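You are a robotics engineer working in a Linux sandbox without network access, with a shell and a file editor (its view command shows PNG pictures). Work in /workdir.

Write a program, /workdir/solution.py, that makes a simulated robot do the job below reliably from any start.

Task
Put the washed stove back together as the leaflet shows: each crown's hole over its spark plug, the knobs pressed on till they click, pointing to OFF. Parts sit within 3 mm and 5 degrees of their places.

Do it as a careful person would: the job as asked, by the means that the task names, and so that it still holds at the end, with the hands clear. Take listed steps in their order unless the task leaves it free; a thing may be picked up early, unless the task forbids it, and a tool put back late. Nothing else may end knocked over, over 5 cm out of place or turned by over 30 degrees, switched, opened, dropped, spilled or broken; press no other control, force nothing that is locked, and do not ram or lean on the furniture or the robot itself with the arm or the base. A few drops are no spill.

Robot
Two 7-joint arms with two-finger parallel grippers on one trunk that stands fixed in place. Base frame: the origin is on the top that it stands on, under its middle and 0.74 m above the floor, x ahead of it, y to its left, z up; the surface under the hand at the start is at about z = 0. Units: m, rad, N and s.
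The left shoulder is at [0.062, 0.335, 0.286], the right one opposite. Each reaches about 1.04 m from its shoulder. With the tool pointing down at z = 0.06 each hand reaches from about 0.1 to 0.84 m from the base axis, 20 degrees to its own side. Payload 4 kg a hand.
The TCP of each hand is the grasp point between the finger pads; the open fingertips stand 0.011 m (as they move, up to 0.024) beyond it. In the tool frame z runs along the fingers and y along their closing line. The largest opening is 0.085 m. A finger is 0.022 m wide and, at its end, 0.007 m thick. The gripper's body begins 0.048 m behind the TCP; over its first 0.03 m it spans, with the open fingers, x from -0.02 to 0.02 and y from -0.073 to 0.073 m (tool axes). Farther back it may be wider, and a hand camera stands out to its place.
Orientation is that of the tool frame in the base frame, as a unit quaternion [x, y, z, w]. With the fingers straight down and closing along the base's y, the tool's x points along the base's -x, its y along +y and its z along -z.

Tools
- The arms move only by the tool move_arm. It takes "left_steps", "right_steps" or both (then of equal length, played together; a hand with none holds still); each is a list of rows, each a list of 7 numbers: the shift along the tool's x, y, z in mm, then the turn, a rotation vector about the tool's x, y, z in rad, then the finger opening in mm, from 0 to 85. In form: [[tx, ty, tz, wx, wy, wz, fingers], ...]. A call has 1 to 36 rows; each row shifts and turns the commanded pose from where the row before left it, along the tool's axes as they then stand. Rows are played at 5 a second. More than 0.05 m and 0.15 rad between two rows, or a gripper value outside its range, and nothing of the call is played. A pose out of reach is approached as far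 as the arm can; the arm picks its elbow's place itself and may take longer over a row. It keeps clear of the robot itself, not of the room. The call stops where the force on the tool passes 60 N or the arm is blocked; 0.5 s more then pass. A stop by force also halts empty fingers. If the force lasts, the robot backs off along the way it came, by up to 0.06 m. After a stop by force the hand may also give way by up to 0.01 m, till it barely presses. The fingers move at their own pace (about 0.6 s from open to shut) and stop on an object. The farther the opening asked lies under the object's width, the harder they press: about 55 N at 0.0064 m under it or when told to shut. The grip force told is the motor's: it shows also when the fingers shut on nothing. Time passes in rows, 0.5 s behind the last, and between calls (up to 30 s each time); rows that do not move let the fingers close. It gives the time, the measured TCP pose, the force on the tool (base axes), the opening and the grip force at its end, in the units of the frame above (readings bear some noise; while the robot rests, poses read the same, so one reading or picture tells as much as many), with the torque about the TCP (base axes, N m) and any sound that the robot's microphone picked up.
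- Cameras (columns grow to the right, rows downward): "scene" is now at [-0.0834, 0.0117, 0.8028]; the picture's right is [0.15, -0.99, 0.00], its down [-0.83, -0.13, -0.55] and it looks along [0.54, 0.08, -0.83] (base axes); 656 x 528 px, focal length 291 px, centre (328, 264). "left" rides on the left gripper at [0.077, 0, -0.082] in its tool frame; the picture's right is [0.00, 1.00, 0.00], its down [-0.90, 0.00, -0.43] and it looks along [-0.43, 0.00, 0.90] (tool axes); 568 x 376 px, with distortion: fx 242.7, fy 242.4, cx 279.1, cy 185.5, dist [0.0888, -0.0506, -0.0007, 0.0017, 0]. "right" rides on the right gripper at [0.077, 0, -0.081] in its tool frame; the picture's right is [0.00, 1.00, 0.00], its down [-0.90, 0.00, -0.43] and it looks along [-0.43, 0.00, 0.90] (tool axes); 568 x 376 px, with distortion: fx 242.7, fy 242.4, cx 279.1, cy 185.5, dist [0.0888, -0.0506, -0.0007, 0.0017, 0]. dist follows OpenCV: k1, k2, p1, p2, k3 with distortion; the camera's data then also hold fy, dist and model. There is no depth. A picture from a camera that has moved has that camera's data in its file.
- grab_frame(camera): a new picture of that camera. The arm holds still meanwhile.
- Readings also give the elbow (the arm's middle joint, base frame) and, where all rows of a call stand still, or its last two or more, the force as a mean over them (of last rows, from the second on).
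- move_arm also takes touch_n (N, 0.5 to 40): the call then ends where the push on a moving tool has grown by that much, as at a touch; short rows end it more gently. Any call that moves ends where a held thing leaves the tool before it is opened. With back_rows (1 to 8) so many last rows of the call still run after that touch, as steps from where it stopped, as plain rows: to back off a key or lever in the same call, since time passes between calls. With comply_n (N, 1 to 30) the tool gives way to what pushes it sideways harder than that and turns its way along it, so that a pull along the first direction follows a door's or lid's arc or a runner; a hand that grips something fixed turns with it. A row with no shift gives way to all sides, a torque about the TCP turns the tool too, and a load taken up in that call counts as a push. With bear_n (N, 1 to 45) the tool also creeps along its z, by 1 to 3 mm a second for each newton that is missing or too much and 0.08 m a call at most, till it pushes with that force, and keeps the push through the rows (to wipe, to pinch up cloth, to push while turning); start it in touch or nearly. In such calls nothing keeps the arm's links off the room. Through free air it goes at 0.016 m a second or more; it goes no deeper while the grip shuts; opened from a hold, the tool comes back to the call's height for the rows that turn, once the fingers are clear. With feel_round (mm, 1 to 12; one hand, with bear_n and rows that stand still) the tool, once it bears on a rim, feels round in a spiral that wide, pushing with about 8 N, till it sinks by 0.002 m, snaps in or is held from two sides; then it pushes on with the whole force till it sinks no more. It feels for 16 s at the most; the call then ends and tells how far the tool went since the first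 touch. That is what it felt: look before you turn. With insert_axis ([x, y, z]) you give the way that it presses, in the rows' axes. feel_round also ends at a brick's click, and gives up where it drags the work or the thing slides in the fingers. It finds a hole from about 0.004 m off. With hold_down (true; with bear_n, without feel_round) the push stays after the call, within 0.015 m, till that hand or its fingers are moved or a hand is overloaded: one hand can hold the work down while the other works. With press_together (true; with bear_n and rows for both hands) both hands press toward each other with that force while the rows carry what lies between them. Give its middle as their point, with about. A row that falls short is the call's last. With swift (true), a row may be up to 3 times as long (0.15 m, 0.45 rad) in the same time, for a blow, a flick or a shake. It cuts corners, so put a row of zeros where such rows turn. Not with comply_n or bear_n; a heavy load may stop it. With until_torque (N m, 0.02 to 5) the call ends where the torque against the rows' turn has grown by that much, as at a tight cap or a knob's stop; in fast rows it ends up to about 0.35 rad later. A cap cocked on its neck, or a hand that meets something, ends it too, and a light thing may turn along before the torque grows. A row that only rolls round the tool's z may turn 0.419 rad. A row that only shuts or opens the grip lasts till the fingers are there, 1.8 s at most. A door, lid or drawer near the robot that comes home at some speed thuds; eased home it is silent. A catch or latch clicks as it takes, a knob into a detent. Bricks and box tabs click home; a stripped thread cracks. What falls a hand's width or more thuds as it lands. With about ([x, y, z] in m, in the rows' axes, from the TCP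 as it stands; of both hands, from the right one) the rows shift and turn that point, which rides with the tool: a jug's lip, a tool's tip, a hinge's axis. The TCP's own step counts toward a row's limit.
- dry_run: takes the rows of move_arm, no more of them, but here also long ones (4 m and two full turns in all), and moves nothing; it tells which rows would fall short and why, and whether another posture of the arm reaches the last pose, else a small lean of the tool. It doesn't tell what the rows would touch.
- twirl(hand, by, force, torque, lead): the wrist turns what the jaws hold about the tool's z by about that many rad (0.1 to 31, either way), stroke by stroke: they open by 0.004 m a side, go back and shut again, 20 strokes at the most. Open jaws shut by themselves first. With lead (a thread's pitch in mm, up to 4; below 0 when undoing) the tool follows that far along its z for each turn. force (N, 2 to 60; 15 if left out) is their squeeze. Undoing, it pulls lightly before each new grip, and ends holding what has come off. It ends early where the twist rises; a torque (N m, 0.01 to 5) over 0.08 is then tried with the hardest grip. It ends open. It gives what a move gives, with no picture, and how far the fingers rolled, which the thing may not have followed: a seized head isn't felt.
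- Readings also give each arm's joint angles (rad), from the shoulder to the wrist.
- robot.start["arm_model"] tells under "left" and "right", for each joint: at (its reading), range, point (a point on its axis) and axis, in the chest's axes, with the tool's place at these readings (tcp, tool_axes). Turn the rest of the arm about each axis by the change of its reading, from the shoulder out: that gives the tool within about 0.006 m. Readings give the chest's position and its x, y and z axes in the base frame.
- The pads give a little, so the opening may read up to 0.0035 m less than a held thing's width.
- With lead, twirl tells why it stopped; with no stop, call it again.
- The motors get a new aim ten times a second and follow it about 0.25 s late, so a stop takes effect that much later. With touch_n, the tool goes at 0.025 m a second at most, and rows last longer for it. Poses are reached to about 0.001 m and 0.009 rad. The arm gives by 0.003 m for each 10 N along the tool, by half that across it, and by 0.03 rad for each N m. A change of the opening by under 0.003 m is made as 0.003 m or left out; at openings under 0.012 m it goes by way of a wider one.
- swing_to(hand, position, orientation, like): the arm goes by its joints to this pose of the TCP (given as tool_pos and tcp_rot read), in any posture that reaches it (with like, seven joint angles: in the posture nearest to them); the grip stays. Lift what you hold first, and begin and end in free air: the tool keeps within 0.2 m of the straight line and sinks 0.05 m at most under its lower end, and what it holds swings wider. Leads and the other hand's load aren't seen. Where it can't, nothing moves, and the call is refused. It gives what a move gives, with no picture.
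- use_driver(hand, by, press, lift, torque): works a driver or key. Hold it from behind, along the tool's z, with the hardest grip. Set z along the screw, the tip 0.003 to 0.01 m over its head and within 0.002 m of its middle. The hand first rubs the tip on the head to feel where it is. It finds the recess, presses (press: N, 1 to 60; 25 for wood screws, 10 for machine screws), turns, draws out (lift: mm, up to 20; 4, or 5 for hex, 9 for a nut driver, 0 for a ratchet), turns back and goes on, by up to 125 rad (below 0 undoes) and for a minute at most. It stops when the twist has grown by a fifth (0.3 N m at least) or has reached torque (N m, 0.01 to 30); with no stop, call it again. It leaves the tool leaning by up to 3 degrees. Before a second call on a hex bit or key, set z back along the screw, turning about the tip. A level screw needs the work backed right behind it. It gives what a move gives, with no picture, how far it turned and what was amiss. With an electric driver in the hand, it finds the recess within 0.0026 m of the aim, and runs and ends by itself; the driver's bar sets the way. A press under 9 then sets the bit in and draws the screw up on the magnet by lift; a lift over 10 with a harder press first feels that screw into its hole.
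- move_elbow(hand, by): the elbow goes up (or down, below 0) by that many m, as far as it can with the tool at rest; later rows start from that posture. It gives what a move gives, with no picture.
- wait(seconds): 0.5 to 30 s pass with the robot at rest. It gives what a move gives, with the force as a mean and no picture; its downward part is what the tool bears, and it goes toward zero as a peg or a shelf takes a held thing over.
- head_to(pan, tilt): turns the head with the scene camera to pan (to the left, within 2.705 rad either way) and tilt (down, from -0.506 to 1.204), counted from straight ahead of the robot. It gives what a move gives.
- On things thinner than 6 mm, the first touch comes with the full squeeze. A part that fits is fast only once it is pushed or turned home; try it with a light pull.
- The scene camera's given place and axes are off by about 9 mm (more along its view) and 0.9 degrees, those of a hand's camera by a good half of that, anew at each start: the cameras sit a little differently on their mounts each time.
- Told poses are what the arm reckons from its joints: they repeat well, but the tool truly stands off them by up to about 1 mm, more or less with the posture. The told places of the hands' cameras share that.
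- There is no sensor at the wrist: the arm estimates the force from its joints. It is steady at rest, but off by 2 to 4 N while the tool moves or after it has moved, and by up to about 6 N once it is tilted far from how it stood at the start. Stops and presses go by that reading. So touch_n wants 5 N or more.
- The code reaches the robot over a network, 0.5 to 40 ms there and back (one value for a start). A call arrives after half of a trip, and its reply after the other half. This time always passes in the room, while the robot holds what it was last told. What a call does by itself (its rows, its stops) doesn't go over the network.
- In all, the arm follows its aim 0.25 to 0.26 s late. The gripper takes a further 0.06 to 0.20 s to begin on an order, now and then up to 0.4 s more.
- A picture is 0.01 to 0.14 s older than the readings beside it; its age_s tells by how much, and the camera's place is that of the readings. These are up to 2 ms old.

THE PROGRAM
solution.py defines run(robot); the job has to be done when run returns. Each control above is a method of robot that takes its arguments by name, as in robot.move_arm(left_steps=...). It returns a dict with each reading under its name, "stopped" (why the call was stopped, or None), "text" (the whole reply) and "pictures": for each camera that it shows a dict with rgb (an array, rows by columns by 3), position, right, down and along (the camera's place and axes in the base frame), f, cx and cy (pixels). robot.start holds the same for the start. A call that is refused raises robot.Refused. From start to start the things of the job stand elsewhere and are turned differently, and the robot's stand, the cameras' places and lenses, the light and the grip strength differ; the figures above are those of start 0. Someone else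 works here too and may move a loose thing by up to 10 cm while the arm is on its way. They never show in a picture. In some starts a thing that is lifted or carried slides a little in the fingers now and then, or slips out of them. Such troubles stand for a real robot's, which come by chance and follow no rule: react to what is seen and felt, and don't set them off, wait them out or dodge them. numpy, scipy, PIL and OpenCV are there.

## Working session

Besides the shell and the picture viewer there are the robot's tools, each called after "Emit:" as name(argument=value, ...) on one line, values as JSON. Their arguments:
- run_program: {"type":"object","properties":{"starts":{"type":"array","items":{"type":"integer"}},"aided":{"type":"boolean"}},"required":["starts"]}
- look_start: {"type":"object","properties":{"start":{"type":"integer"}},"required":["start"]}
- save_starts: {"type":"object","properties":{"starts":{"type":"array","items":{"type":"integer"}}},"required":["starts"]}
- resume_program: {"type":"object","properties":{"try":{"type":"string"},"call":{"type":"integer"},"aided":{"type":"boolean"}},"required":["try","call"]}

Start 0 reads:
t: 0.0
left_tool_pos: [0.3669, 0.084, 0.3396]
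left_tcp_rot: [-0.002, 1.0, -0.001, 0.0]
left_contact_force: [0.0, 0.0, 0.0]
left_wrist_torque: [0.0, 0.0, 0.0]
left_gripper_width: 0.0853
left_finger_force: 0.1
left_joint angles: [0.401, 0.218, -0.342, 1.52, 0.072, 1.415, 2.391]
left_elbow: [0.1441, 0.3011, 0.697]
right_tool_pos: [0.4135, -0.2014, 0.3664]
right_tcp_rot: [0.0, 1.0, 0.0, 0.0]
right_contact_force: [0.0, 0.0, 0.0]
right_wrist_torque: [0.0, 0.0, 0.0]
right_gripper_width: 0.0853
right_finger_force: 0.2
right_joint angles: [-0.541, 0.375, -1.279, 1.478, 0.358, 1.552, 2.417]
right_elbow: [0.182, -0.415, 0.68]
chest position: [0.0002, -0.0001, 0.2859]
chest axes: [[1.0, 0.0004, 0.0], [-0.0004, 1.0, 0.0], [0.0, 0.0, 1.0]]
head pan, tilt: [0.152, 0.988]
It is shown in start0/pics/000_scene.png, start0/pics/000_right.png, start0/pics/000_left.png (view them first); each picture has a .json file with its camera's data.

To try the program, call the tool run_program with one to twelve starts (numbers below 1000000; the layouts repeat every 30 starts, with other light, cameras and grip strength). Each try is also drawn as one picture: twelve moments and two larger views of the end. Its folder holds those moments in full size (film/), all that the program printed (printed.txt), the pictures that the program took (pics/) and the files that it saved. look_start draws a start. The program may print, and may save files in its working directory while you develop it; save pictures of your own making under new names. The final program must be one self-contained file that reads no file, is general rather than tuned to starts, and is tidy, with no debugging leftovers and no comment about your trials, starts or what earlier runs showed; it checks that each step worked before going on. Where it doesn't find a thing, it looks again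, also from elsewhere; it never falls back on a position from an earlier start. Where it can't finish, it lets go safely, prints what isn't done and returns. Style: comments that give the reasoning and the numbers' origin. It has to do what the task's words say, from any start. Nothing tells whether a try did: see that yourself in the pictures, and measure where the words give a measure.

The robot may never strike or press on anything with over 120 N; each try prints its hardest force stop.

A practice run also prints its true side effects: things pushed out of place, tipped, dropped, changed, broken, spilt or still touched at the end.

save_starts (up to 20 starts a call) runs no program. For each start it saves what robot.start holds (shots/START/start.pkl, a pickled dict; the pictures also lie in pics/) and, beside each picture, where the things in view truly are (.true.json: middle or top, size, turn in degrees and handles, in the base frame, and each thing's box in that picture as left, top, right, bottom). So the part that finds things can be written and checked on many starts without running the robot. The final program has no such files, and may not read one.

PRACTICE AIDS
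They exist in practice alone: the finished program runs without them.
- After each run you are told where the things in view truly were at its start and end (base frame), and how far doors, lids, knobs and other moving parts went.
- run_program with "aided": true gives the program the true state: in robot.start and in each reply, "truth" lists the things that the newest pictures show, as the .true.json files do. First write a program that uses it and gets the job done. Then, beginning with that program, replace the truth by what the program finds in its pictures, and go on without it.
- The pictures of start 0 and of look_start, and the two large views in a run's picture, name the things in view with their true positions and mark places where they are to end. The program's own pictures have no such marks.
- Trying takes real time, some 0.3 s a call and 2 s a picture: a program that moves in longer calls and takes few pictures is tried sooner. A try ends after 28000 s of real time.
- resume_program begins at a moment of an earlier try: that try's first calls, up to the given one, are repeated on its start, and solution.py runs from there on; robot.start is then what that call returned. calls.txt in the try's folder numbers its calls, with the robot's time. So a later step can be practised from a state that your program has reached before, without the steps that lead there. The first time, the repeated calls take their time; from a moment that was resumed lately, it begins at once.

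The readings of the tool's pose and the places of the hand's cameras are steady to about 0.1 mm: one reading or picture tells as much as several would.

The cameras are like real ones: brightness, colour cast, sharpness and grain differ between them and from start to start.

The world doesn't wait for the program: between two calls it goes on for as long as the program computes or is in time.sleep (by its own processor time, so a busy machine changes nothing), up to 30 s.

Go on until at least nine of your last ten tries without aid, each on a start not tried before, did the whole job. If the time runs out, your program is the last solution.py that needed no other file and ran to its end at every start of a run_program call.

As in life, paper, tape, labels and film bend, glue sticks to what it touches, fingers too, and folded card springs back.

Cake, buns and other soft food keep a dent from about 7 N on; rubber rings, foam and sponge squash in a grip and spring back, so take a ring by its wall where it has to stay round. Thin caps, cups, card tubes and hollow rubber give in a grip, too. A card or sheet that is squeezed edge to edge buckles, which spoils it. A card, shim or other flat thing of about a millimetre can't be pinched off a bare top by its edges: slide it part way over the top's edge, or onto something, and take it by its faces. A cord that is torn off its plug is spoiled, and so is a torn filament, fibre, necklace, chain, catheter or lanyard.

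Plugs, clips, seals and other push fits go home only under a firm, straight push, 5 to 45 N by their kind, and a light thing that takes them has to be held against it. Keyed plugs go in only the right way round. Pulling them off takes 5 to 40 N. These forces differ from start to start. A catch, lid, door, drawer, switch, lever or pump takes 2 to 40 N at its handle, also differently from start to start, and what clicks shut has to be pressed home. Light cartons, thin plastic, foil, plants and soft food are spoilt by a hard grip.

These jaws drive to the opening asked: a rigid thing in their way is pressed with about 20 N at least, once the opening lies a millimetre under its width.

```bash
cd /workdir; ls -laR . | head -50; for f in start0/pics/*.json; do echo $f; cat $f; echo; done; nproc; free -g; python3 -c "import cv2, scipy, numpy; print(cv2.__version__, scipy.__version__, numpy.__version__)"; pip list 2>/dev/null
```

```text
.:
total 16
drwxr-xr-x  4 agent agent 4096 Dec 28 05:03 .
drwxr-xr-x 22 root  root  4096 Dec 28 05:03 ..
drwxr-xr-x  2 agent agent 4096 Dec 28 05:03 pics
drwxr-xr-x  3 agent agent 4096 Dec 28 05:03 start0

./pics:
total 8
drwxr-xr-x 2 agent agent 4096 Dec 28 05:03 .
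drwxr-xr-x 4 agent agent 4096 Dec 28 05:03 ..

./start0:
total 12
drwxr-xr-x 3 agent agent 4096 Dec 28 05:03 .
drwxr-xr-x 4 agent agent 4096 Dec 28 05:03 ..
drwxr-xr-x 2 agent agent 4096 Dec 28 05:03 pics

./start0/pics:
total 1220
drwxr-xr-x 2 agent agent   4096 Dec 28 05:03 .
drwxr-xr-x 3 agent agent   4096 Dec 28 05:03 ..
-rw-r--r-- 1 agent agent    275 Jan  1  1970 000_left.json
-rw-r--r-- 1 agent agent 324815 Jan  1  1970 000_left.png
-rw-r--r-- 1 agent agent    272 Jan  1  1970 000_right.json
-rw-r--r-- 1 agent agent 323556 Jan  1  1970 000_right.png
-rw-r--r-- 1 agent agent    198 Jan  1  1970 000_scene.json
-rw-r--r-- 1 agent agent 574740 Jan  1  1970 000_scene.png
start0/pics/000_left.json
{"position": [0.2897, 0.0834, 0.4208], "right": [-0.0023, 1.0, -0.0022], "down": [0.9032, 0.0031, 0.4292], "along": [0.4292, -0.001, -0.9032], "f": 242.7, "cx": 279.1, "cy": 185.5, "fy": 242.4, "dist": [0.0888, -0.0506, -0.0007, 0.0017, 0], "model": "radial", "age_s": 0.018}
start0/pics/000_right.json
{"position": [0.337, -0.2011, 0.4473], "right": [0.0004, 1.0, 0.0002], "down": [0.9027, -0.0005, 0.4302], "along": [0.4302, -0.0, -0.9027], "f": 242.7, "cx": 279.1, "cy": 185.5, "fy": 242.4, "dist": [0.0888, -0.0506, -0.0007, 0.0017, 0], "model": "radial", "age_s": 0.048}
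start0/pics/000_scene.json
{"position": [-0.0834, 0.0117, 0.8028], "right": [0.151, -0.9885, 0.0], "down": [-0.8253, -0.1261, -0.5504], "along": [0.5441, 0.0831, -0.8349], "f": 291.2, "cx": 328.0, "cy": 264.0, "age_s": 0.049}
2
               total        used        free      shared  buff/cache   available
Mem:               3           0           3           0           0           3
Swap:              0           0           0
4.12.0 1.16.1 2.3.5
```

View /workdir/start0/pics/000_scene.png

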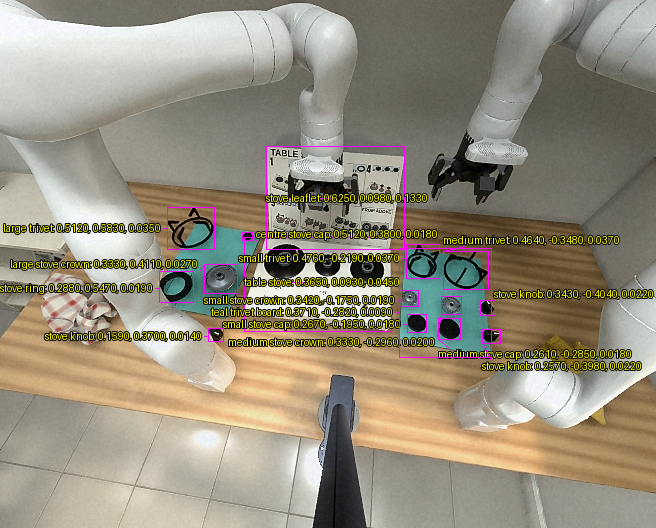

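View /workdir/start0/pics/000_right.png

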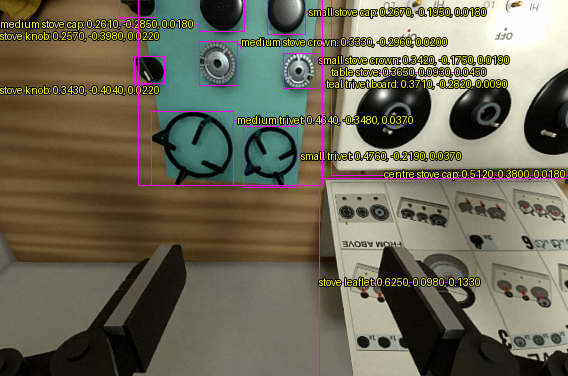

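View /workdir/start0/pics/000_left.png

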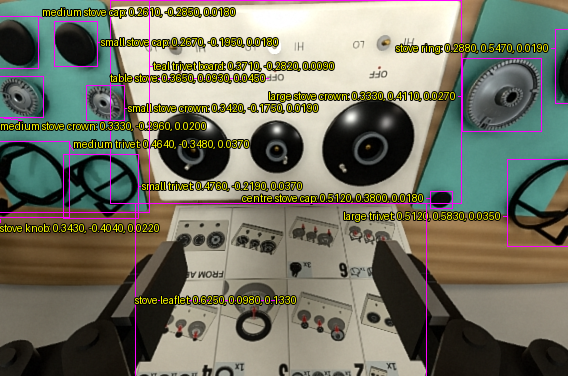

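Emit:
save_starts(starts=[0,1,2,3,4,5,6,7,8,9,10,11,12,13,14,15,16,17,18,19])

```text
shots/0: start.pkl, pics/000_scene.true.json, pics/000_right.true.json, pics/000_left.true.json
shots/1: start.pkl, pics/000_scene.true.json, pics/000_right.true.json, pics/000_left.true.json
shots/2: start.pkl, pics/000_scene.true.json, pics/000_right.true.json, pics/000_left.true.json
shots/3: start.pkl, pics/000_scene.true.json, pics/000_right.true.json, pics/000_left.true.json
shots/4: start.pkl, pics/000_scene.true.json, pics/000_right.true.json, pics/000_left.true.json
shots/5: start.pkl, pics/000_scene.true.json, pics/000_right.true.json, pics/000_left.true.json
shots/6: start.pkl, pics/000_scene.true.json, pics/000_right.true.json, pics/000_left.true.json
shots/7: start.pkl, pics/000_scene.true.json, pics/000_right.true.json, pics/000_left.true.json
shots/8: start.pkl, pics/000_scene.true.json, pics/000_right.true.json, pics/000_left.true.json
shots/9: start.pkl, pics/000_scene.true.json, pics/000_right.true.json, pics/000_left.true.json
shots/10: start.pkl, pics/000_scene.true.json, pics/000_right.true.json, pics/000_left.true.json
shots/11: start.pkl, pics/000_scene.true.json, pics/000_right.true.json, pics/000_left.true.json
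shots/12: start.pkl, pics/000_scene.true.json, pics/000_right.true.json, pics/000_left.true.json
shots/13: start.pkl, pics/000_scene.true.json, pics/000_right.true.json, pics/000_left.true.json
shots/14: start.pkl, pics/000_scene.true.json, pics/000_right.true.json, pics/000_left.true.json
shots/15: start.pkl, pics/000_scene.true.json, pics/000_right.true.json, pics/000_left.true.json
shots/16: start.pkl, pics/000_scene.true.json, pics/000_right.true.json, pics/000_left.true.json
shots/17: start.pkl, pics/000_scene.true.json, pics/000_right.true.json, pics/000_left.true.json
shots/18: start.pkl, pics/000_scene.true.json, pics/000_right.true.json, pics/000_left.true.json
shots/19: start.pkl, pics/000_scene.true.json, pics/000_right.true.json, pics/000_left.true.json
```

Emit:
look_start(start=1)

```text
t: 0.0
left_tool_pos: [0.4287, 0.1672, 0.358]
left_tcp_rot: [0.0, 1.0, 0.0, 0.0]
left_contact_force: [0.0, 0.0, 0.0]
left_wrist_torque: [0.0, 0.0, 0.0]
left_gripper_width: 0.0851
left_finger_force: 0.1
left_joint angles: [-0.225, 0.332, -0.908, 1.426, 0.26, 1.508, 2.47]
left_elbow: [0.1869, 0.367, 0.685]
right_tool_pos: [0.4832, -0.2501, 0.2769]
right_tcp_rot: [0.001, 1.0, 0.0, 0.001]
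right_contact_force: [0.0, 0.0, 0.0]
right_wrist_torque: [0.0, 0.0, 0.0]
right_gripper_width: 0.0851
right_finger_force: 0.0
right_joint angles: [-0.578, 0.674, -1.353, 1.546, 0.66, 1.456, 2.334]
right_elbow: [0.2701, -0.4791, 0.6189]
chest position: [0.0001, -0.0, 0.2857]
chest axes: [[1.0, 0.0004, 0.0], [-0.0004, 1.0, 0.0], [0.0, 0.0, 1.0]]
head pan, tilt: [0.119, 0.998]
pictures: runs/002_start1/pics/000_scene.png, runs/002_start1/pics/000_right.png, runs/002_start1/pics/000_left.png
```

Emit:
save_starts(starts=[20,21,22,23,24,25,26,27,28,29,30,31,32,33,34,35,36,37,38,39])

```text
shots/20: start.pkl, pics/000_scene.true.json, pics/000_right.true.json, pics/000_left.true.json
shots/21: start.pkl, pics/000_scene.true.json, pics/000_right.true.json, pics/000_left.true.json
shots/22: start.pkl, pics/000_scene.true.json, pics/000_right.true.json, pics/000_left.true.json
shots/23: start.pkl, pics/000_scene.true.json, pics/000_right.true.json, pics/000_left.true.json
shots/24: start.pkl, pics/000_scene.true.json, pics/000_right.true.json, pics/000_left.true.json
shots/25: start.pkl, pics/000_scene.true.json, pics/000_right.true.json, pics/000_left.true.json
shots/26: start.pkl, pics/000_scene.true.json, pics/000_right.true.json, pics/000_left.true.json
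shots/27: start.pkl, pics/000_scene.true.json, pics/000_right.true.json, pics/000_left.true.json
shots/28: start.pkl, pics/000_scene.true.json, pics/000_right.true.json, pics/000_left.true.json
shots/29: start.pkl, pics/000_scene.true.json, pics/000_right.true.json, pics/000_left.true.json
shots/30: start.pkl, pics/000_scene.true.json, pics/000_right.true.json, pics/000_left.true.json
shots/31: start.pkl, pics/000_scene.true.json, pics/000_right.true.json, pics/000_left.true.json
shots/32: start.pkl, pics/000_scene.true.json, pics/000_right.true.json, pics/000_left.true.json
shots/33: start.pkl, pics/000_scene.true.json, pics/000_right.true.json, pics/000_left.true.json
shots/34: start.pkl, pics/000_scene.true.json, pics/000_right.true.json, pics/000_left.true.json
shots/35: start.pkl, pics/000_scene.true.json, pics/000_right.true.json, pics/000_left.true.json
shots/36: start.pkl, pics/000_scene.true.json, pics/000_right.true.json, pics/000_left.true.json
shots/37: start.pkl, pics/000_scene.true.json, pics/000_right.true.json, pics/000_left.true.json
shots/38: start.pkl, pics/000_scene.true.json, pics/000_right.true.json, pics/000_left.true.json
shots/39: start.pkl, pics/000_scene.true.json, pics/000_right.true.json, pics/000_left.true.json
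```

```bash
cd /workdir; ls -R shots/0 runs; cat shots/0/pics/000_scene.true.json; echo; python3 -c "
import pickle
d=pickle.load(open('shots/0/start.pkl','rb'))
for k,v in d.items():
    if k=='pictures':
        for c,p in v.items(): print(c,{kk:(vv if kk!='rgb' else vv.shape) for kk,vv in p.items()})
    else: print(k,':',v)
"
```

```text
runs:
002_start1

runs/002_start1:
pics

runs/002_start1/pics:
000_left.json
000_left.png
000_right.json
000_right.png
000_scene.json
000_scene.png

shots/0:
pics
start.pkl

shots/0/pics:
000_left.json
000_left.png
000_left.true.json
000_right.json
000_right.png
000_right.true.json
000_scene.json
000_scene.png
000_scene.true.json
{"time_s": 0.0, "things": [{"name": "table stove", "centre": [0.365, 0.093, 0.045], "size": [0.41, 0.276, 0.09], "yaw": -89.0, "tilt": 0, "foot_top_z": [0.0, 0.09], "box": [244, 237, 391, 331]}, {"name": "stove ring", "centre": [0.288, 0.547, 0.019], "size": [0.106, 0.106, 0.008], "yaw": -94.0, "tilt": 0, "foot_top_z": [0.015, 0.023], "box": [159, 271, 193, 302]}, {"name": "large stove crown", "centre": [0.333, 0.411, 0.027], "size": [0.1, 0.1, 0.038], "yaw": -19.0, "tilt": 0, "foot_top_z": [0.008, 0.046], "box": [204, 264, 237, 293]}, {"name": "centre stove cap", "centre": [0.512, 0.38, 0.018], "size": [0.033, 0.033, 0.006], "yaw": -94.0, "tilt": 0, "foot_top_z": [0.015, 0.022], "box": [242, 232, 252, 240]}, {"name": "large trivet", "centre": [0.512, 0.583, 0.035], "size": [0.146, 0.146, 0.058], "yaw": -42.0, "tilt": 5, "foot_top_z": [-0.001, 0.071], "box": [167, 207, 214, 249]}, {"name": "small stove crown", "centre": [0.342, -0.175, 0.019], "size": [0.047, 0.047, 0.022], "yaw": 62.0, "tilt": 0, "foot_top_z": [0.008, 0.03], "box": [401, 290, 418, 306]}, {"name": "small stove cap", "centre": [0.267, -0.195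, 0.018], "size": [0.054, 0.054, 0.006], "yaw": -94.0, "tilt": 0, "foot_top_z": [0.015, 0.022], "box": [407, 314, 426, 332]}, {"name": "small trivet", "centre": [0.476, -0.219, 0.037], "size": [0.096, 0.096, 0.058], "yaw": -109.0, "tilt": 0, "foot_top_z": [0.008, 0.066], "box": [406, 244, 439, 278]}, {"name": "medium stove crown", "centre": [0.333, -0.296, 0.02], "size": [0.055, 0.055, 0.024], "yaw": -97.0, "tilt": 0, "foot_top_z": [0.008, 0.032], "box": [441, 296, 461, 314]}, {"name": "medium stove cap", "centre": [0.261, -0.285, 0.018], "size": [0.06, 0.06, 0.006], "yaw": -94.0, "tilt": 0, "foot_top_z": [0.015, 0.022], "box": [438, 318, 460, 339]}, {"name": "medium trivet", "centre": [0.464, -0.348, 0.037], "size": [0.12, 0.12, 0.058], "yaw": -74.0, "tilt": 0, "foot_top_z": [0.008, 0.066], "box": [443, 251, 488, 289]}, {"name": "stove knob", "centre": [0.159, 0.37, 0.014], "size": [0.036, 0.036, 0.027], "yaw": 164.0, "tilt": 0, "foot_top_z": [0.0, 0.027], "box": [208, 328, 223, 341]}, {"name": "stove knob", "centre": [0.343, -0.404, 0.022], "size": [0.036, 0.036, 0.027], "yaw": -67.0, "tilt": 0, "foot_top_z": [0.008, 0.035], "box": [480, 300, 495, 315]}, {"name": "stove knob", "centre": [0.257, -0.398, 0.022], "size": [0.036, 0.036, 0.027], "yaw": -178.0, "tilt": 0, "foot_top_z": [0.008, 0.035], "box": [482, 329, 500, 343]}, {"name": "stove leaflet", "centre": [0.625, 0.098, 0.133], "size": [0.42, 0.193, 0.265], "yaw": -89.0, "tilt": 0, "foot_top_z": [0.0, 0.265], "box": [266, 146, 404, 249]}, {"name": "teal trivet board", "centre": [0.371, -0.282, 0.009], "size": [0.25, 0.33, 0.017], "yaw": -94.0, "tilt": 0, "foot_top_z": [0.0, 0.017], "box": [399, 248, 491, 357]}]}
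stopped : None
text : t: 0.0
left_tool_pos: [0.3669, 0.084, 0.3396]
left_tcp_rot: [-0.002, 1.0, -0.001, 0.0]
left_contact_force: [0.0, 0.0, 0.0]
left_wrist_torque: [0.0, 0.0, 0.0]
left_gripper_width: 0.0853
left_finger_force: 0.1
left_joint angles: [0.401, 0.218, -0.342, 1.52, 0.072, 1.415, 2.391]
left_elbow: [0.1441, 0.3011, 0.697]
right_tool_pos: [0.4135, -0.2014, 0.3664]
right_tcp_rot: [0.0, 1.0, 0.0, 0.0]
right_contact_force: [0.0, 0.0, 0.0]
right_wrist_torque: [0.0, 0.0, 0.0]
right_gripper_width: 0.0853
right_finger_force: 0.2
right_joint angles: [-0.541, 0.375, -1.279, 1.478, 0.358, 1.552, 2.417]
right_elbow: [0.182, -0.415, 0.68]
chest position: [0.0002, -0.0001, 0.2859]
chest axes: [[1.0, 0.0004, 0.0], [-0.0004, 1.0, 0.0], [0.0, 0.0, 1.0]]
head pan, tilt: [0.152, 0.988]
t : 0.0
left_tool_pos : [0.3669, 0.084, 0.3396]
left_tcp_rot : [-0.002, 1.0, -0.001, 0.0]
left_contact_force : [0.0, 0.0, 0.0]
left_wrist_torque : [0.0, 0.0, 0.0]
left_gripper_width : 0.0853
left_finger_force : 0.1
left_joint angles : [0.401, 0.218, -0.342, 1.52, 0.072, 1.415, 2.391]
left_elbow : [0.1441, 0.3011, 0.697]
right_tool_pos : [0.4135, -0.2014, 0.3664]
right_tcp_rot : [0.0, 1.0, 0.0, 0.0]
right_contact_force : [0.0, 0.0, 0.0]
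right_wrist_torque : [0.0, 0.0, 0.0]
right_gripper_width : 0.0853
right_finger_force : 0.2
right_joint angles : [-0.541, 0.375, -1.279, 1.478, 0.358, 1.552, 2.417]
right_elbow : [0.182, -0.415, 0.68]
chest position : [0.0002, -0.0001, 0.2859]
chest axes : [[1.0, 0.0004, 0.0], [-0.0004, 1.0, 0.0], [0.0, 0.0, 1.0]]
head pan, tilt : [0.152, 0.988]
scene {'position': array([-0.0834,  0.0117,  0.8028]), 'right': array([ 0.151 , -0.9885,  0.    ]), 'down': array([-0.8253, -0.1261, -0.5504]), 'along': array([ 0.5441,  0.0831, -0.8349]), 'f': 291.2, 'cx': 328.0, 'cy': 264.0, 'age_s': 0.049, 'rgb': (528, 656, 3)}
right {'position': array([ 0.337 , -0.2011,  0.4473]), 'right': array([4.e-04, 1.e+00, 2.e-04]), 'down': array([ 9.027e-01, -5.000e-04,  4.302e-01]), 'along': array([ 0.4302, -0.    , -0.9027]), 'f': 242.7, 'cx': 279.1, 'cy': 185.5, 'fy': 242.4, 'dist': array([ 0.0888, -0.0506, -0.0007,  0.0017,  0.    ]), 'model': 'radial', 'age_s': 0.048, 'rgb': (376, 568, 3)}
left {'position': array([0.2897, 0.0834, 0.4208]), 'right': array([-0.0023,  1.    , -0.0022]), 'down': array([0.9032, 0.0031, 0.4292]), 'along': array([ 0.4292, -0.001 , -0.9032]), 'f': 242.7, 'cx': 279.1, 'cy': 185.5, 'fy': 242.4, 'dist': array([ 0.0888, -0.0506, -0.0007,  0.0017,  0.    ]), 'model': 'radial', 'age_s': 0.018, 'rgb': (376, 568, 3)}
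arm_model : {'left': {'at': [0.40177, 0.21764, -0.34208, 1.52088, 0.07156, 1.41476, 2.3918], 'range': [[-3.05433, 3.05433], [-2.19911, 2.19911], [-3.05433, 3.05433], [0.03491, 2.53073], [-3.05433, 3.05433], [-2.04204, 2.04204], [-3.05433, 3.05433]], 'point': [[0.06, 0.33, -0.1283], [0.0621, 0.3349, 0.0], [0.1064, 0.3231, 0.2055], [0.1439, 0.3006, 0.4113], [0.2906, 0.1558, 0.3796], [0.3673, 0.0846, 0.3633], [0.3671, 0.0841, 0.1958]], 'axis': [[0.0, 0.0, -1.0], [0.3911, 0.9204, 0.0], [0.1987, -0.0844, 0.9764], [0.6698, 0.739, -0.0724], [0.7245, -0.6718, -0.1544], [0.6798, 0.7334, -0.0018], [-0.0005, -0.0019, -1.0]], 'slides': [False, False, False, False, False, False, False], 'tcp': [0.367, 0.0838, 0.0538], 'tool_axes': [[-1.0, -0.0024, 0.0005], [-0.0024, 1.0, -0.0019], [-0.0005, -0.0019, -1.0]]}, 'right': {'at': [-0.5407, 0.37472, -1.27898, 1.47829, 0.35832, 1.5509, 2.41641], 'range': [[-3.05433, 3.05433], [-2.19911, 2.19911], [-3.05433, 3.05433], [0.03491, 2.53073], [-3.05433, 3.05433], [-2.04204, 2.04204], [-3.05433, 3.05433]], 'point': [[0.06, -0.33, -0.1283], [0.0572, -0.3346, 0.0], [0.12, -0.3797, 0.1958], [0.1821, -0.4149, 0.3938], [0.3342, -0.2722, 0.3921], [0.4133, -0.2018, 0.3901], [0.4133, -0.2016, 0.2227]], 'axis': [[0.0, 0.0, 1.0], [0.5147, 0.8574, 0.0], [-0.3139, 0.1884, -0.9306], [-0.616, 0.7054, 0.3506], [-0.7484, -0.663, 0.0189], [-0.6631, 0.7485, 0.0001], [-0.0007, -0.0007, 1.0]], 'slides': [False, False, False, False, False, False, False], 'tcp': [0.4134, -0.2015, 0.0806], 'tool_axes': [[-1.0, 0.0002, -0.0007], [0.0002, 1.0, 0.0007], [0.0007, 0.0007, -1.0]]}}
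```

View /workdir/runs/002_start1/pics/000_scene.png

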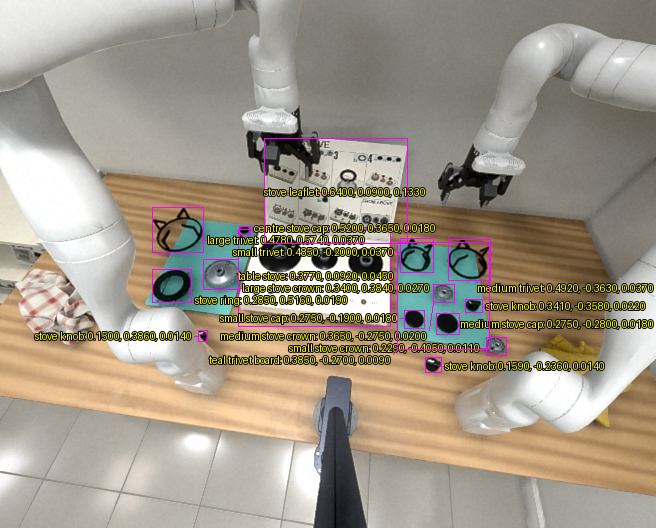

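```bash
cd /workdir; cat > tab.py <<'E'
import json,glob,collections
T=collections.defaultdict(list)
for s in range(40):
    seen={}
    for c in ['scene','left','right']:
        d=json.load(open(f'shots/{s}/pics/000_{c}.true.json'))
        for t in d['things']:
            seen[(t['name'],tuple(t['centre']))]=t
    for k,t in seen.items(): T[t['name']].append((s,t))
for n,l in T.items():
    print('==',n,len(l))
    for s,t in l:
        if s<30 or n=='table stove': print(s,t['centre'],t['size'],t['yaw'],t['tilt'],t['foot_top_z'],{k:v for k,v in t.items() if k not in('name','centre','size','yaw','tilt','foot_top_z','box')} or '')
E
python3 tab.py > tab.txt; wc tab.txt; grep == tab.txt; sed -n 1,170p tab.txt
```

```text
  501  5414 34023 tab.txt
== table stove 40
== stove ring 40
== large stove crown 40
== centre stove cap 40
== large trivet 40
== small stove crown 40
== small stove cap 40
== small trivet 40
== medium stove crown 40
== medium stove cap 40
== medium trivet 40
== stove knob 114
== stove leaflet 40
== teal trivet board 40
== teal burner board 2
== table stove 40
0 [0.365, 0.093, 0.045] [0.41, 0.276, 0.09] -89.0 0 [0.0, 0.09] 
1 [0.377, 0.092, 0.045] [0.41, 0.276, 0.09] -89.0 0 [0.0, 0.09] 
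2 [0.374, 0.191, 0.045] [0.41, 0.276, 0.09] -89.0 0 [0.0, 0.09] 
3 [0.371, 0.095, 0.045] [0.41, 0.276, 0.09] -87.0 0 [0.0, 0.09] 
4 [0.386, 0.08, 0.045] [0.41, 0.276, 0.09] -90.0 0 [0.0, 0.09] 
5 [0.351, 0.097, 0.045] [0.41, 0.276, 0.09] -88.0 0 [0.0, 0.09] 
6 [0.356, 0.088, 0.045] [0.41, 0.276, 0.09] -93.0 0 [0.0, 0.09] 
7 [0.311, 0.093, 0.045] [0.41, 0.276, 0.09] -94.0 0 [0.0, 0.09] 
8 [0.358, 0.092, 0.045] [0.41, 0.276, 0.09] -93.0 0 [0.0, 0.09] 
9 [0.367, 0.087, 0.045] [0.41, 0.276, 0.09] -91.0 0 [0.0, 0.09] 
10 [0.32, 0.147, 0.045] [0.41, 0.276, 0.09] -89.0 0 [0.0, 0.09] 
11 [0.35, 0.091, 0.045] [0.41, 0.276, 0.09] -89.0 0 [0.0, 0.09] 
12 [0.374, 0.149, 0.045] [0.41, 0.276, 0.09] -90.0 0 [0.0, 0.09] 
13 [0.375, 0.09, 0.045] [0.41, 0.276, 0.09] -90.0 0 [0.0, 0.09] 
14 [0.381, 0.084, 0.045] [0.41, 0.276, 0.09] -91.0 0 [0.0, 0.09] 
15 [0.356, 0.097, 0.045] [0.41, 0.276, 0.09] -93.0 0 [0.0, 0.09] 
16 [0.369, 0.093, 0.045] [0.41, 0.276, 0.09] -89.0 0 [0.0, 0.09] 
17 [0.275, 0.14, 0.045] [0.41, 0.276, 0.09] -90.0 0 [0.0, 0.09] 
18 [0.325, 0.148, 0.045] [0.41, 0.276, 0.09] -91.0 0 [0.0, 0.09] 
19 [0.322, 0.139, 0.045] [0.41, 0.276, 0.09] -90.0 0 [0.0, 0.09] 
20 [0.324, 0.189, 0.045] [0.41, 0.276, 0.09] -87.0 0 [0.0, 0.09] 
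21 [0.367, 0.094, 0.045] [0.41, 0.276, 0.09] -90.0 0 [0.0, 0.09] 
22 [0.284, 0.085, 0.045] [0.41, 0.276, 0.09] -89.0 0 [0.0, 0.09] 
23 [0.369, 0.092, 0.045] [0.41, 0.276, 0.09] -86.0 0 [0.0, 0.09] 
24 [0.305, 0.146, 0.045] [0.41, 0.276, 0.09] -88.0 0 [0.0, 0.09] 
25 [0.375, 0.084, 0.045] [0.41, 0.276, 0.09] -90.0 0 [0.0, 0.09] 
26 [0.351, 0.085, 0.045] [0.41, 0.276, 0.09] -87.0 0 [0.0, 0.09] 
27 [0.308, 0.135, 0.045] [0.41, 0.276, 0.09] -92.0 0 [0.0, 0.09] 
28 [0.308, 0.131, 0.045] [0.41, 0.276, 0.09] -90.0 0 [0.0, 0.09] 
29 [0.375, 0.04, 0.045] [0.41, 0.276, 0.09] -90.0 0 [0.0, 0.09] 
30 [0.365, 0.093, 0.045] [0.41, 0.276, 0.09] -89.0 0 [0.0, 0.09] 
31 [0.377, 0.092, 0.045] [0.41, 0.276, 0.09] -89.0 0 [0.0, 0.09] 
32 [0.374, 0.191, 0.045] [0.41, 0.276, 0.09] -89.0 0 [0.0, 0.09] 
33 [0.371, 0.095, 0.045] [0.41, 0.276, 0.09] -87.0 0 [0.0, 0.09] 
34 [0.386, 0.08, 0.045] [0.41, 0.276, 0.09] -90.0 0 [0.0, 0.09] 
35 [0.351, 0.097, 0.045] [0.41, 0.276, 0.09] -88.0 0 [0.0, 0.09] 
36 [0.356, 0.088, 0.045] [0.41, 0.276, 0.09] -93.0 0 [0.0, 0.09] 
37 [0.311, 0.093, 0.045] [0.41, 0.276, 0.09] -94.0 0 [0.0, 0.09] 
38 [0.358, 0.092, 0.045] [0.41, 0.276, 0.09] -93.0 0 [0.0, 0.09] 
39 [0.367, 0.087, 0.045] [0.41, 0.276, 0.09] -91.0 0 [0.0, 0.09] 
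== stove ring 40
0 [0.288, 0.547, 0.019] [0.106, 0.106, 0.008] -94.0 0 [0.015, 0.023] 
1 [0.285, 0.516, 0.019] [0.106, 0.106, 0.008] -90.0 0 [0.015, 0.023] 
2 [0.294, 0.617, 0.019] [0.106, 0.106, 0.008] -86.0 0 [0.015, 0.023] 
3 [0.285, 0.516, 0.019] [0.106, 0.106, 0.008] -90.0 0 [0.015, 0.023] 
4 [0.296, 0.527, 0.019] [0.106, 0.106, 0.008] -92.0 0 [0.015, 0.023] 
5 [0.291, 0.526, 0.019] [0.106, 0.106, 0.008] -92.0 0 [0.015, 0.023] 
6 [0.269, 0.519, 0.019] [0.106, 0.106, 0.008] -82.0 0 [0.015, 0.023] 
7 [0.225, 0.517, 0.019] [0.106, 0.106, 0.008] -88.0 0 [0.015, 0.023] 
8 [0.29, 0.532, 0.019] [0.106, 0.106, 0.008] -88.0 0 [0.015, 0.023] 
9 [0.284, 0.523, 0.019] [0.106, 0.106, 0.008] -93.0 0 [0.015, 0.023] 
10 [0.23, 0.572, 0.019] [0.106, 0.106, 0.008] -89.0 0 [0.015, 0.023] 
11 [0.296, 0.533, 0.019] [0.106, 0.106, 0.008] -89.0 0 [0.015, 0.023] 
12 [0.289, 0.588, 0.019] [0.106, 0.106, 0.008] -91.0 0 [0.015, 0.023] 
13 [0.289, 0.535, 0.019] [0.106, 0.106, 0.008] -93.0 0 [0.015, 0.023] 
14 [0.279, 0.543, 0.019] [0.106, 0.106, 0.008] -90.0 0 [0.015, 0.023] 
15 [0.285, 0.521, 0.019] [0.106, 0.106, 0.008] -88.0 0 [0.015, 0.023] 
16 [0.309, 0.542, 0.019] [0.106, 0.106, 0.008] -94.0 0 [0.015, 0.023] 
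17 [0.191, 0.579, 0.019] [0.106, 0.106, 0.008] -92.0 0 [0.015, 0.023] 
18 [0.231, 0.569, 0.019] [0.106, 0.106, 0.008] -91.0 0 [0.015, 0.023] 
19 [0.23, 0.576, 0.019] [0.106, 0.106, 0.008] -90.0 0 [0.015, 0.023] 
20 [0.253, 0.623, 0.019] [0.106, 0.106, 0.008] -90.0 0 [0.015, 0.023] 
21 [0.279, 0.536, 0.019] [0.106, 0.106, 0.008] -84.0 0 [0.015, 0.023] 
22 [0.185, 0.516, 0.019] [0.106, 0.106, 0.008] -90.0 0 [0.015, 0.023] 
23 [0.285, 0.516, 0.019] [0.106, 0.106, 0.008] -90.0 0 [0.015, 0.023] 
24 [0.236, 0.566, 0.019] [0.106, 0.106, 0.008] -89.0 0 [0.015, 0.023] 
25 [0.285, 0.517, 0.019] [0.106, 0.106, 0.008] -90.0 0 [0.015, 0.023] 
26 [0.283, 0.534, 0.019] [0.106, 0.106, 0.008] -88.0 0 [0.015, 0.023] 
27 [0.232, 0.568, 0.019] [0.106, 0.106, 0.008] -91.0 0 [0.015, 0.023] 
28 [0.261, 0.592, 0.019] [0.106, 0.106, 0.008] -96.0 0 [0.015, 0.023] 
29 [0.291, 0.474, 0.019] [0.106, 0.106, 0.008] -91.0 0 [0.015, 0.023] 
== large stove crown 40
0 [0.333, 0.411, 0.027] [0.1, 0.1, 0.038] -19.0 0 [0.008, 0.046] 
1 [0.34, 0.384, 0.027] [0.1, 0.1, 0.038] -15.0 0 [0.008, 0.046] 
2 [0.357, 0.489, 0.027] [0.1, 0.1, 0.038] -11.0 0 [0.008, 0.046] 
3 [0.34, 0.384, 0.027] [0.1, 0.1, 0.038] -15.0 0 [0.008, 0.046] 
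4 [0.346, 0.393, 0.027] [0.1, 0.1, 0.038] -17.0 0 [0.008, 0.046] 
5 [0.341, 0.392, 0.027] [0.1, 0.1, 0.038] -17.0 0 [0.008, 0.046] 
6 [0.342, 0.396, 0.027] [0.1, 0.1, 0.038] -7.0 0 [0.008, 0.046] 
7 [0.283, 0.387, 0.027] [0.1, 0.1, 0.038] -13.0 0 [0.008, 0.046] 
8 [0.35, 0.403, 0.027] [0.1, 0.1, 0.038] -13.0 0 [0.008, 0.046] 
9 [0.331, 0.388, 0.027] [0.1, 0.1, 0.038] -18.0 0 [0.008, 0.046] 
10 [0.287, 0.441, 0.027] [0.1, 0.1, 0.038] -14.0 0 [0.008, 0.046] 
11 [0.354, 0.402, 0.027] [0.1, 0.1, 0.038] -14.0 0 [0.008, 0.046] 
12 [0.341, 0.455, 0.027] [0.1, 0.1, 0.038] -16.0 0 [0.008, 0.046] 
13 [0.311, 0.39, 0.027] [0.1, 0.1, 0.038] 80.0 0 [0.008, 0.046] 
14 [0.333, 0.411, 0.027] [0.1, 0.1, 0.038] -15.0 0 [0.008, 0.046] 
15 [0.345, 0.391, 0.027] [0.1, 0.1, 0.038] -13.0 0 [0.008, 0.046] 
16 [0.355, 0.407, 0.027] [0.1, 0.1, 0.038] -19.0 0 [0.008, 0.046] 
17 [0.242, 0.445, 0.027] [0.1, 0.1, 0.038] -17.0 0 [0.008, 0.046] 
18 [0.283, 0.436, 0.027] [0.1, 0.1, 0.038] -16.0 0 [0.008, 0.046] 
19 [0.286, 0.444, 0.027] [0.1, 0.1, 0.038] -15.0 0 [0.008, 0.046] 
20 [0.307, 0.491, 0.027] [0.1, 0.1, 0.038] -15.0 0 [0.008, 0.046] 
21 [0.348, 0.41, 0.027] [0.1, 0.1, 0.038] -9.0 0 [0.008, 0.046] 
22 [0.24, 0.384, 0.027] [0.1, 0.1, 0.038] -15.0 0 [0.008, 0.046] 
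23 [0.34, 0.384, 0.027] [0.1, 0.1, 0.038] -15.0 0 [0.008, 0.046] 
24 [0.294, 0.435, 0.027] [0.1, 0.1, 0.038] -14.0 0 [0.008, 0.046] 
25 [0.341, 0.385, 0.027] [0.1, 0.1, 0.038] -15.0 0 [0.008, 0.046] 
26 [0.342, 0.404, 0.027] [0.1, 0.1, 0.038] -13.0 0 [0.008, 0.046] 
27 [0.285, 0.436, 0.027] [0.1, 0.1, 0.038] -16.0 0 [0.008, 0.046] 
28 [0.303, 0.455, 0.027] [0.1, 0.1, 0.038] -21.0 0 [0.008, 0.046] 
29 [0.345, 0.342, 0.027] [0.1, 0.1, 0.038] -16.0 0 [0.008, 0.046] 
== centre stove cap 40
0 [0.512, 0.38, 0.018] [0.033, 0.033, 0.006] -94.0 0 [0.015, 0.022] 
1 [0.52, 0.365, 0.018] [0.033, 0.033, 0.006] -90.0 0 [0.015, 0.022] 
2 [0.538, 0.481, 0.018] [0.033, 0.033, 0.006] -86.0 0 [0.015, 0.022] 
3 [0.52, 0.365, 0.018] [0.033, 0.033, 0.006] -90.0 0 [0.015, 0.022] 
4 [0.526, 0.368, 0.018] [0.033, 0.033, 0.006] -92.0 0 [0.015, 0.022] 
5 [0.52, 0.366, 0.018] [0.033, 0.033, 0.006] -92.0 0 [0.015, 0.022] 
6 [0.523, 0.403, 0.018] [0.033, 0.033, 0.006] -82.0 0 [0.015, 0.022] 
7 [0.464, 0.373, 0.018] [0.033, 0.033, 0.006] -88.0 0 [0.015, 0.022] 
8 [0.531, 0.391, 0.018] [0.033, 0.033, 0.006] -88.0 0 [0.015, 0.022] 
9 [0.509, 0.358, 0.018] [0.033, 0.033, 0.006] -93.0 0 [0.015, 0.022] 
10 [0.468, 0.425, 0.018] [0.033, 0.033, 0.006] -89.0 0 [0.015, 0.022] 
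11 [0.534, 0.386, 0.018] [0.033, 0.033, 0.006] -89.0 0 [0.015, 0.022] 
12 [0.52, 0.432, 0.018] [0.033, 0.033, 0.006] -91.0 0 [0.015, 0.022] 
13 [0.515, 0.37, 0.018] [0.033, 0.033, 0.006] -93.0 0 [0.015, 0.022] 
14 [0.513, 0.391, 0.018] [0.033, 0.033, 0.006] -90.0 0 [0.015, 0.022] 
15 [0.526, 0.38, 0.018] [0.033, 0.033, 0.006] -88.0 0 [0.015, 0.022] 
16 [0.533, 0.375, 0.018] [0.033, 0.033, 0.006] -94.0 0 [0.015, 0.022] 
17 [0.421, 0.421, 0.018] [0.033, 0.033, 0.006] -92.0 0 [0.015, 0.022] 
18 [0.463, 0.414, 0.018] [0.033, 0.033, 0.006] -91.0 0 [0.015, 0.022] 
19 [0.466, 0.427, 0.018] [0.033, 0.033, 0.006] -90.0 0 [0.015, 0.022] 
20 [0.487, 0.471, 0.018] [0.033, 0.033, 0.006] -90.0 0 [0.015, 0.022] 
21 [0.529, 0.41, 0.018] [0.033, 0.033, 0.006] -84.0 0 [0.015, 0.022] 
22 [0.42, 0.365, 0.018] [0.033, 0.033, 0.006] -90.0 0 [0.015, 0.022] 
23 [0.52, 0.365, 0.018] [0.033, 0.033, 0.006] -90.0 0 [0.015, 0.022] 
24 [0.474, 0.42, 0.018] [0.033, 0.033, 0.006] -89.0 0 [0.015, 0.022] 
25 [0.521, 0.367, 0.018] [0.033, 0.033, 0.006] -90.0 0 [0.015, 0.022] 
26 [0.523, 0.391, 0.018] [0.033, 0.033, 0.006] -88.0 0 [0.015, 0.022] 
27 [0.465, 0.414, 0.018] [0.033, 0.033, 0.006] -91.0 0 [0.015, 0.022] 
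28 [0.48, 0.419, 0.018] [0.033, 0.033, 0.006] -96.0 0 [0.015, 0.022] 
29 [0.525, 0.321, 0.018] [0.033, 0.033, 0.006] -91.0 0 [0.015, 0.022] 
== large trivet 40
0 [0.512, 0.583, 0.035] [0.146, 0.146, 0.058] -42.0 5 [-0.001, 0.071] 
1 [0.478, 0.574, 0.037] [0.146, 0.146, 0.058] -49.0 0 [0.008, 0.066] 
2 [0.477, 0.605, 0.037] [0.146, 0.146, 0.058] -76.0 0 [0.008, 0.066] 
3 [0.476, 0.587, 0.036] [0.146, 0.146, 0.058] -136.0 6 [-0.003, 0.075] 
4 [0.552, 0.521, 0.036] [0.146, 0.146, 0.058] 11.0 5 [-0.001, 0.072] 
5 [0.529, 0.526, 0.036] [0.146, 0.146, 0.058] 42.0 6 [-0.001, 0.073] 
6 [0.525, 0.574, 0.035] [0.146, 0.146, 0.058] -103.0 5 [-0.002, 0.072] 
7 [0.399, 0.604, 0.035] [0.146, 0.146, 0.058] 159.0 5 [-0.002, 0.072] 
8 [0.49, 0.566, 0.037] [0.146, 0.146, 0.058] -178.0 0 [0.008, 0.066] 
9 [0.544, 0.531, 0.035] [0.146, 0.146, 0.058] 143.0 4 [-0.002, 0.071] 
10 [0.496, 0.574, 0.036] [0.146, 0.146, 0.058] 45.0 5 [-0.002, 0.074] 
11 [0.52, 0.587, 0.035] [0.146, 0.146, 0.058] -82.0 5 [-0.002, 0.072] 
12 [0.523, 0.606, 0.035] [0.146, 0.146, 0.058] -156.0 5 [-0.002, 0.073] 
13 [0.516, 0.493, 0.037] [0.146, 0.146, 0.058] -77.0 0 [0.008, 0.066] 
14 [0.531, 0.573, 0.035] [0.146, 0.146, 0.058] 137.0 4 [-0.001, 0.07] 
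15 [0.462, 0.569, 0.037] [0.146, 0.146, 0.058] -99.0 0 [0.008, 0.066] 
16 [0.544, 0.5, 0.037] [0.146, 0.146, 0.058] -13.0 0 [0.008, 0.066] 
17 [0.469, 0.575, 0.035] [0.146, 0.146, 0.058] -131.0 5 [-0.002, 0.072] 
18 [0.412, 0.542, 0.037] [0.146, 0.146, 0.058] -81.0 0 [0.008, 0.066] 
19 [0.409, 0.616, 0.037] [0.146, 0.146, 0.058] 3.0 0 [0.008, 0.066] 
20 [0.491, 0.63, 0.036] [0.146, 0.146, 0.058] -138.0 6 [-0.001, 0.073] 
21 [0.543, 0.58, 0.035] [0.146, 0.146, 0.058] 27.0 4 [0.0, 0.07] 
22 [0.462, 0.527, 0.035] [0.146, 0.146, 0.058] -15.0 4 [-0.002, 0.071] 
23 [0.472, 0.579, 0.037] [0.146, 0.146, 0.058] -24.0 6 [-0.003, 0.076] 
24 [0.518, 0.569, 0.035] [0.146, 0.146, 0.058] -70.0 5 [-0.001, 0.071] 
25 [0.547, 0.499, 0.037] [0.146, 0.146, 0.058] -19.0 0 [0.008, 0.066] 
26 [0.509, 0.551, 0.037] [0.146, 0.146, 0.058] 159.0 6 [-0.003, 0.076] 
27 [0.454, 0.617, 0.035] [0.146, 0.146, 0.058] 27.0 5 [-0.002, 0.072] 
28 [0.496, 0.554, 0.037] [0.146, 0.146, 0.058] 142.0 0 [0.008, 0.066] 
29 [0.471, 0.517, 0.037] [0.146, 0.146, 0.058] -44.0 0 [0.008, 0.066] 
== small stove crown 40
0 [0.342, -0.175, 0.019] [0.047, 0.047, 0.022] 62.0 0 [0.008, 0.03] 
1 [0.229, -0.405, 0.011] [0.047, 0.047, 0.022] 127.0 0 [0.0, 0.022] 
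2 [0.349, -0.094, 0.019] [0.047, 0.047, 0.022] 96.0 0 [0.008, 0.03] 
3 [0.346, -0.178, 0.019] [0.047, 0.047, 0.022] -16.0 0 [0.008, 0.03] 
```

```bash
cd /workdir; python3 -c "
import cv2,numpy as np
ims=[cv2.imread(f'shots/{s}/pics/000_scene.png')[110:400,90:560] for s in range(12)]
cv2.imwrite('m.png',np.vstack([np.hstack(ims[i*3:i*3+3]) for i in range(4)]))
"
```

```text
(no output)
```

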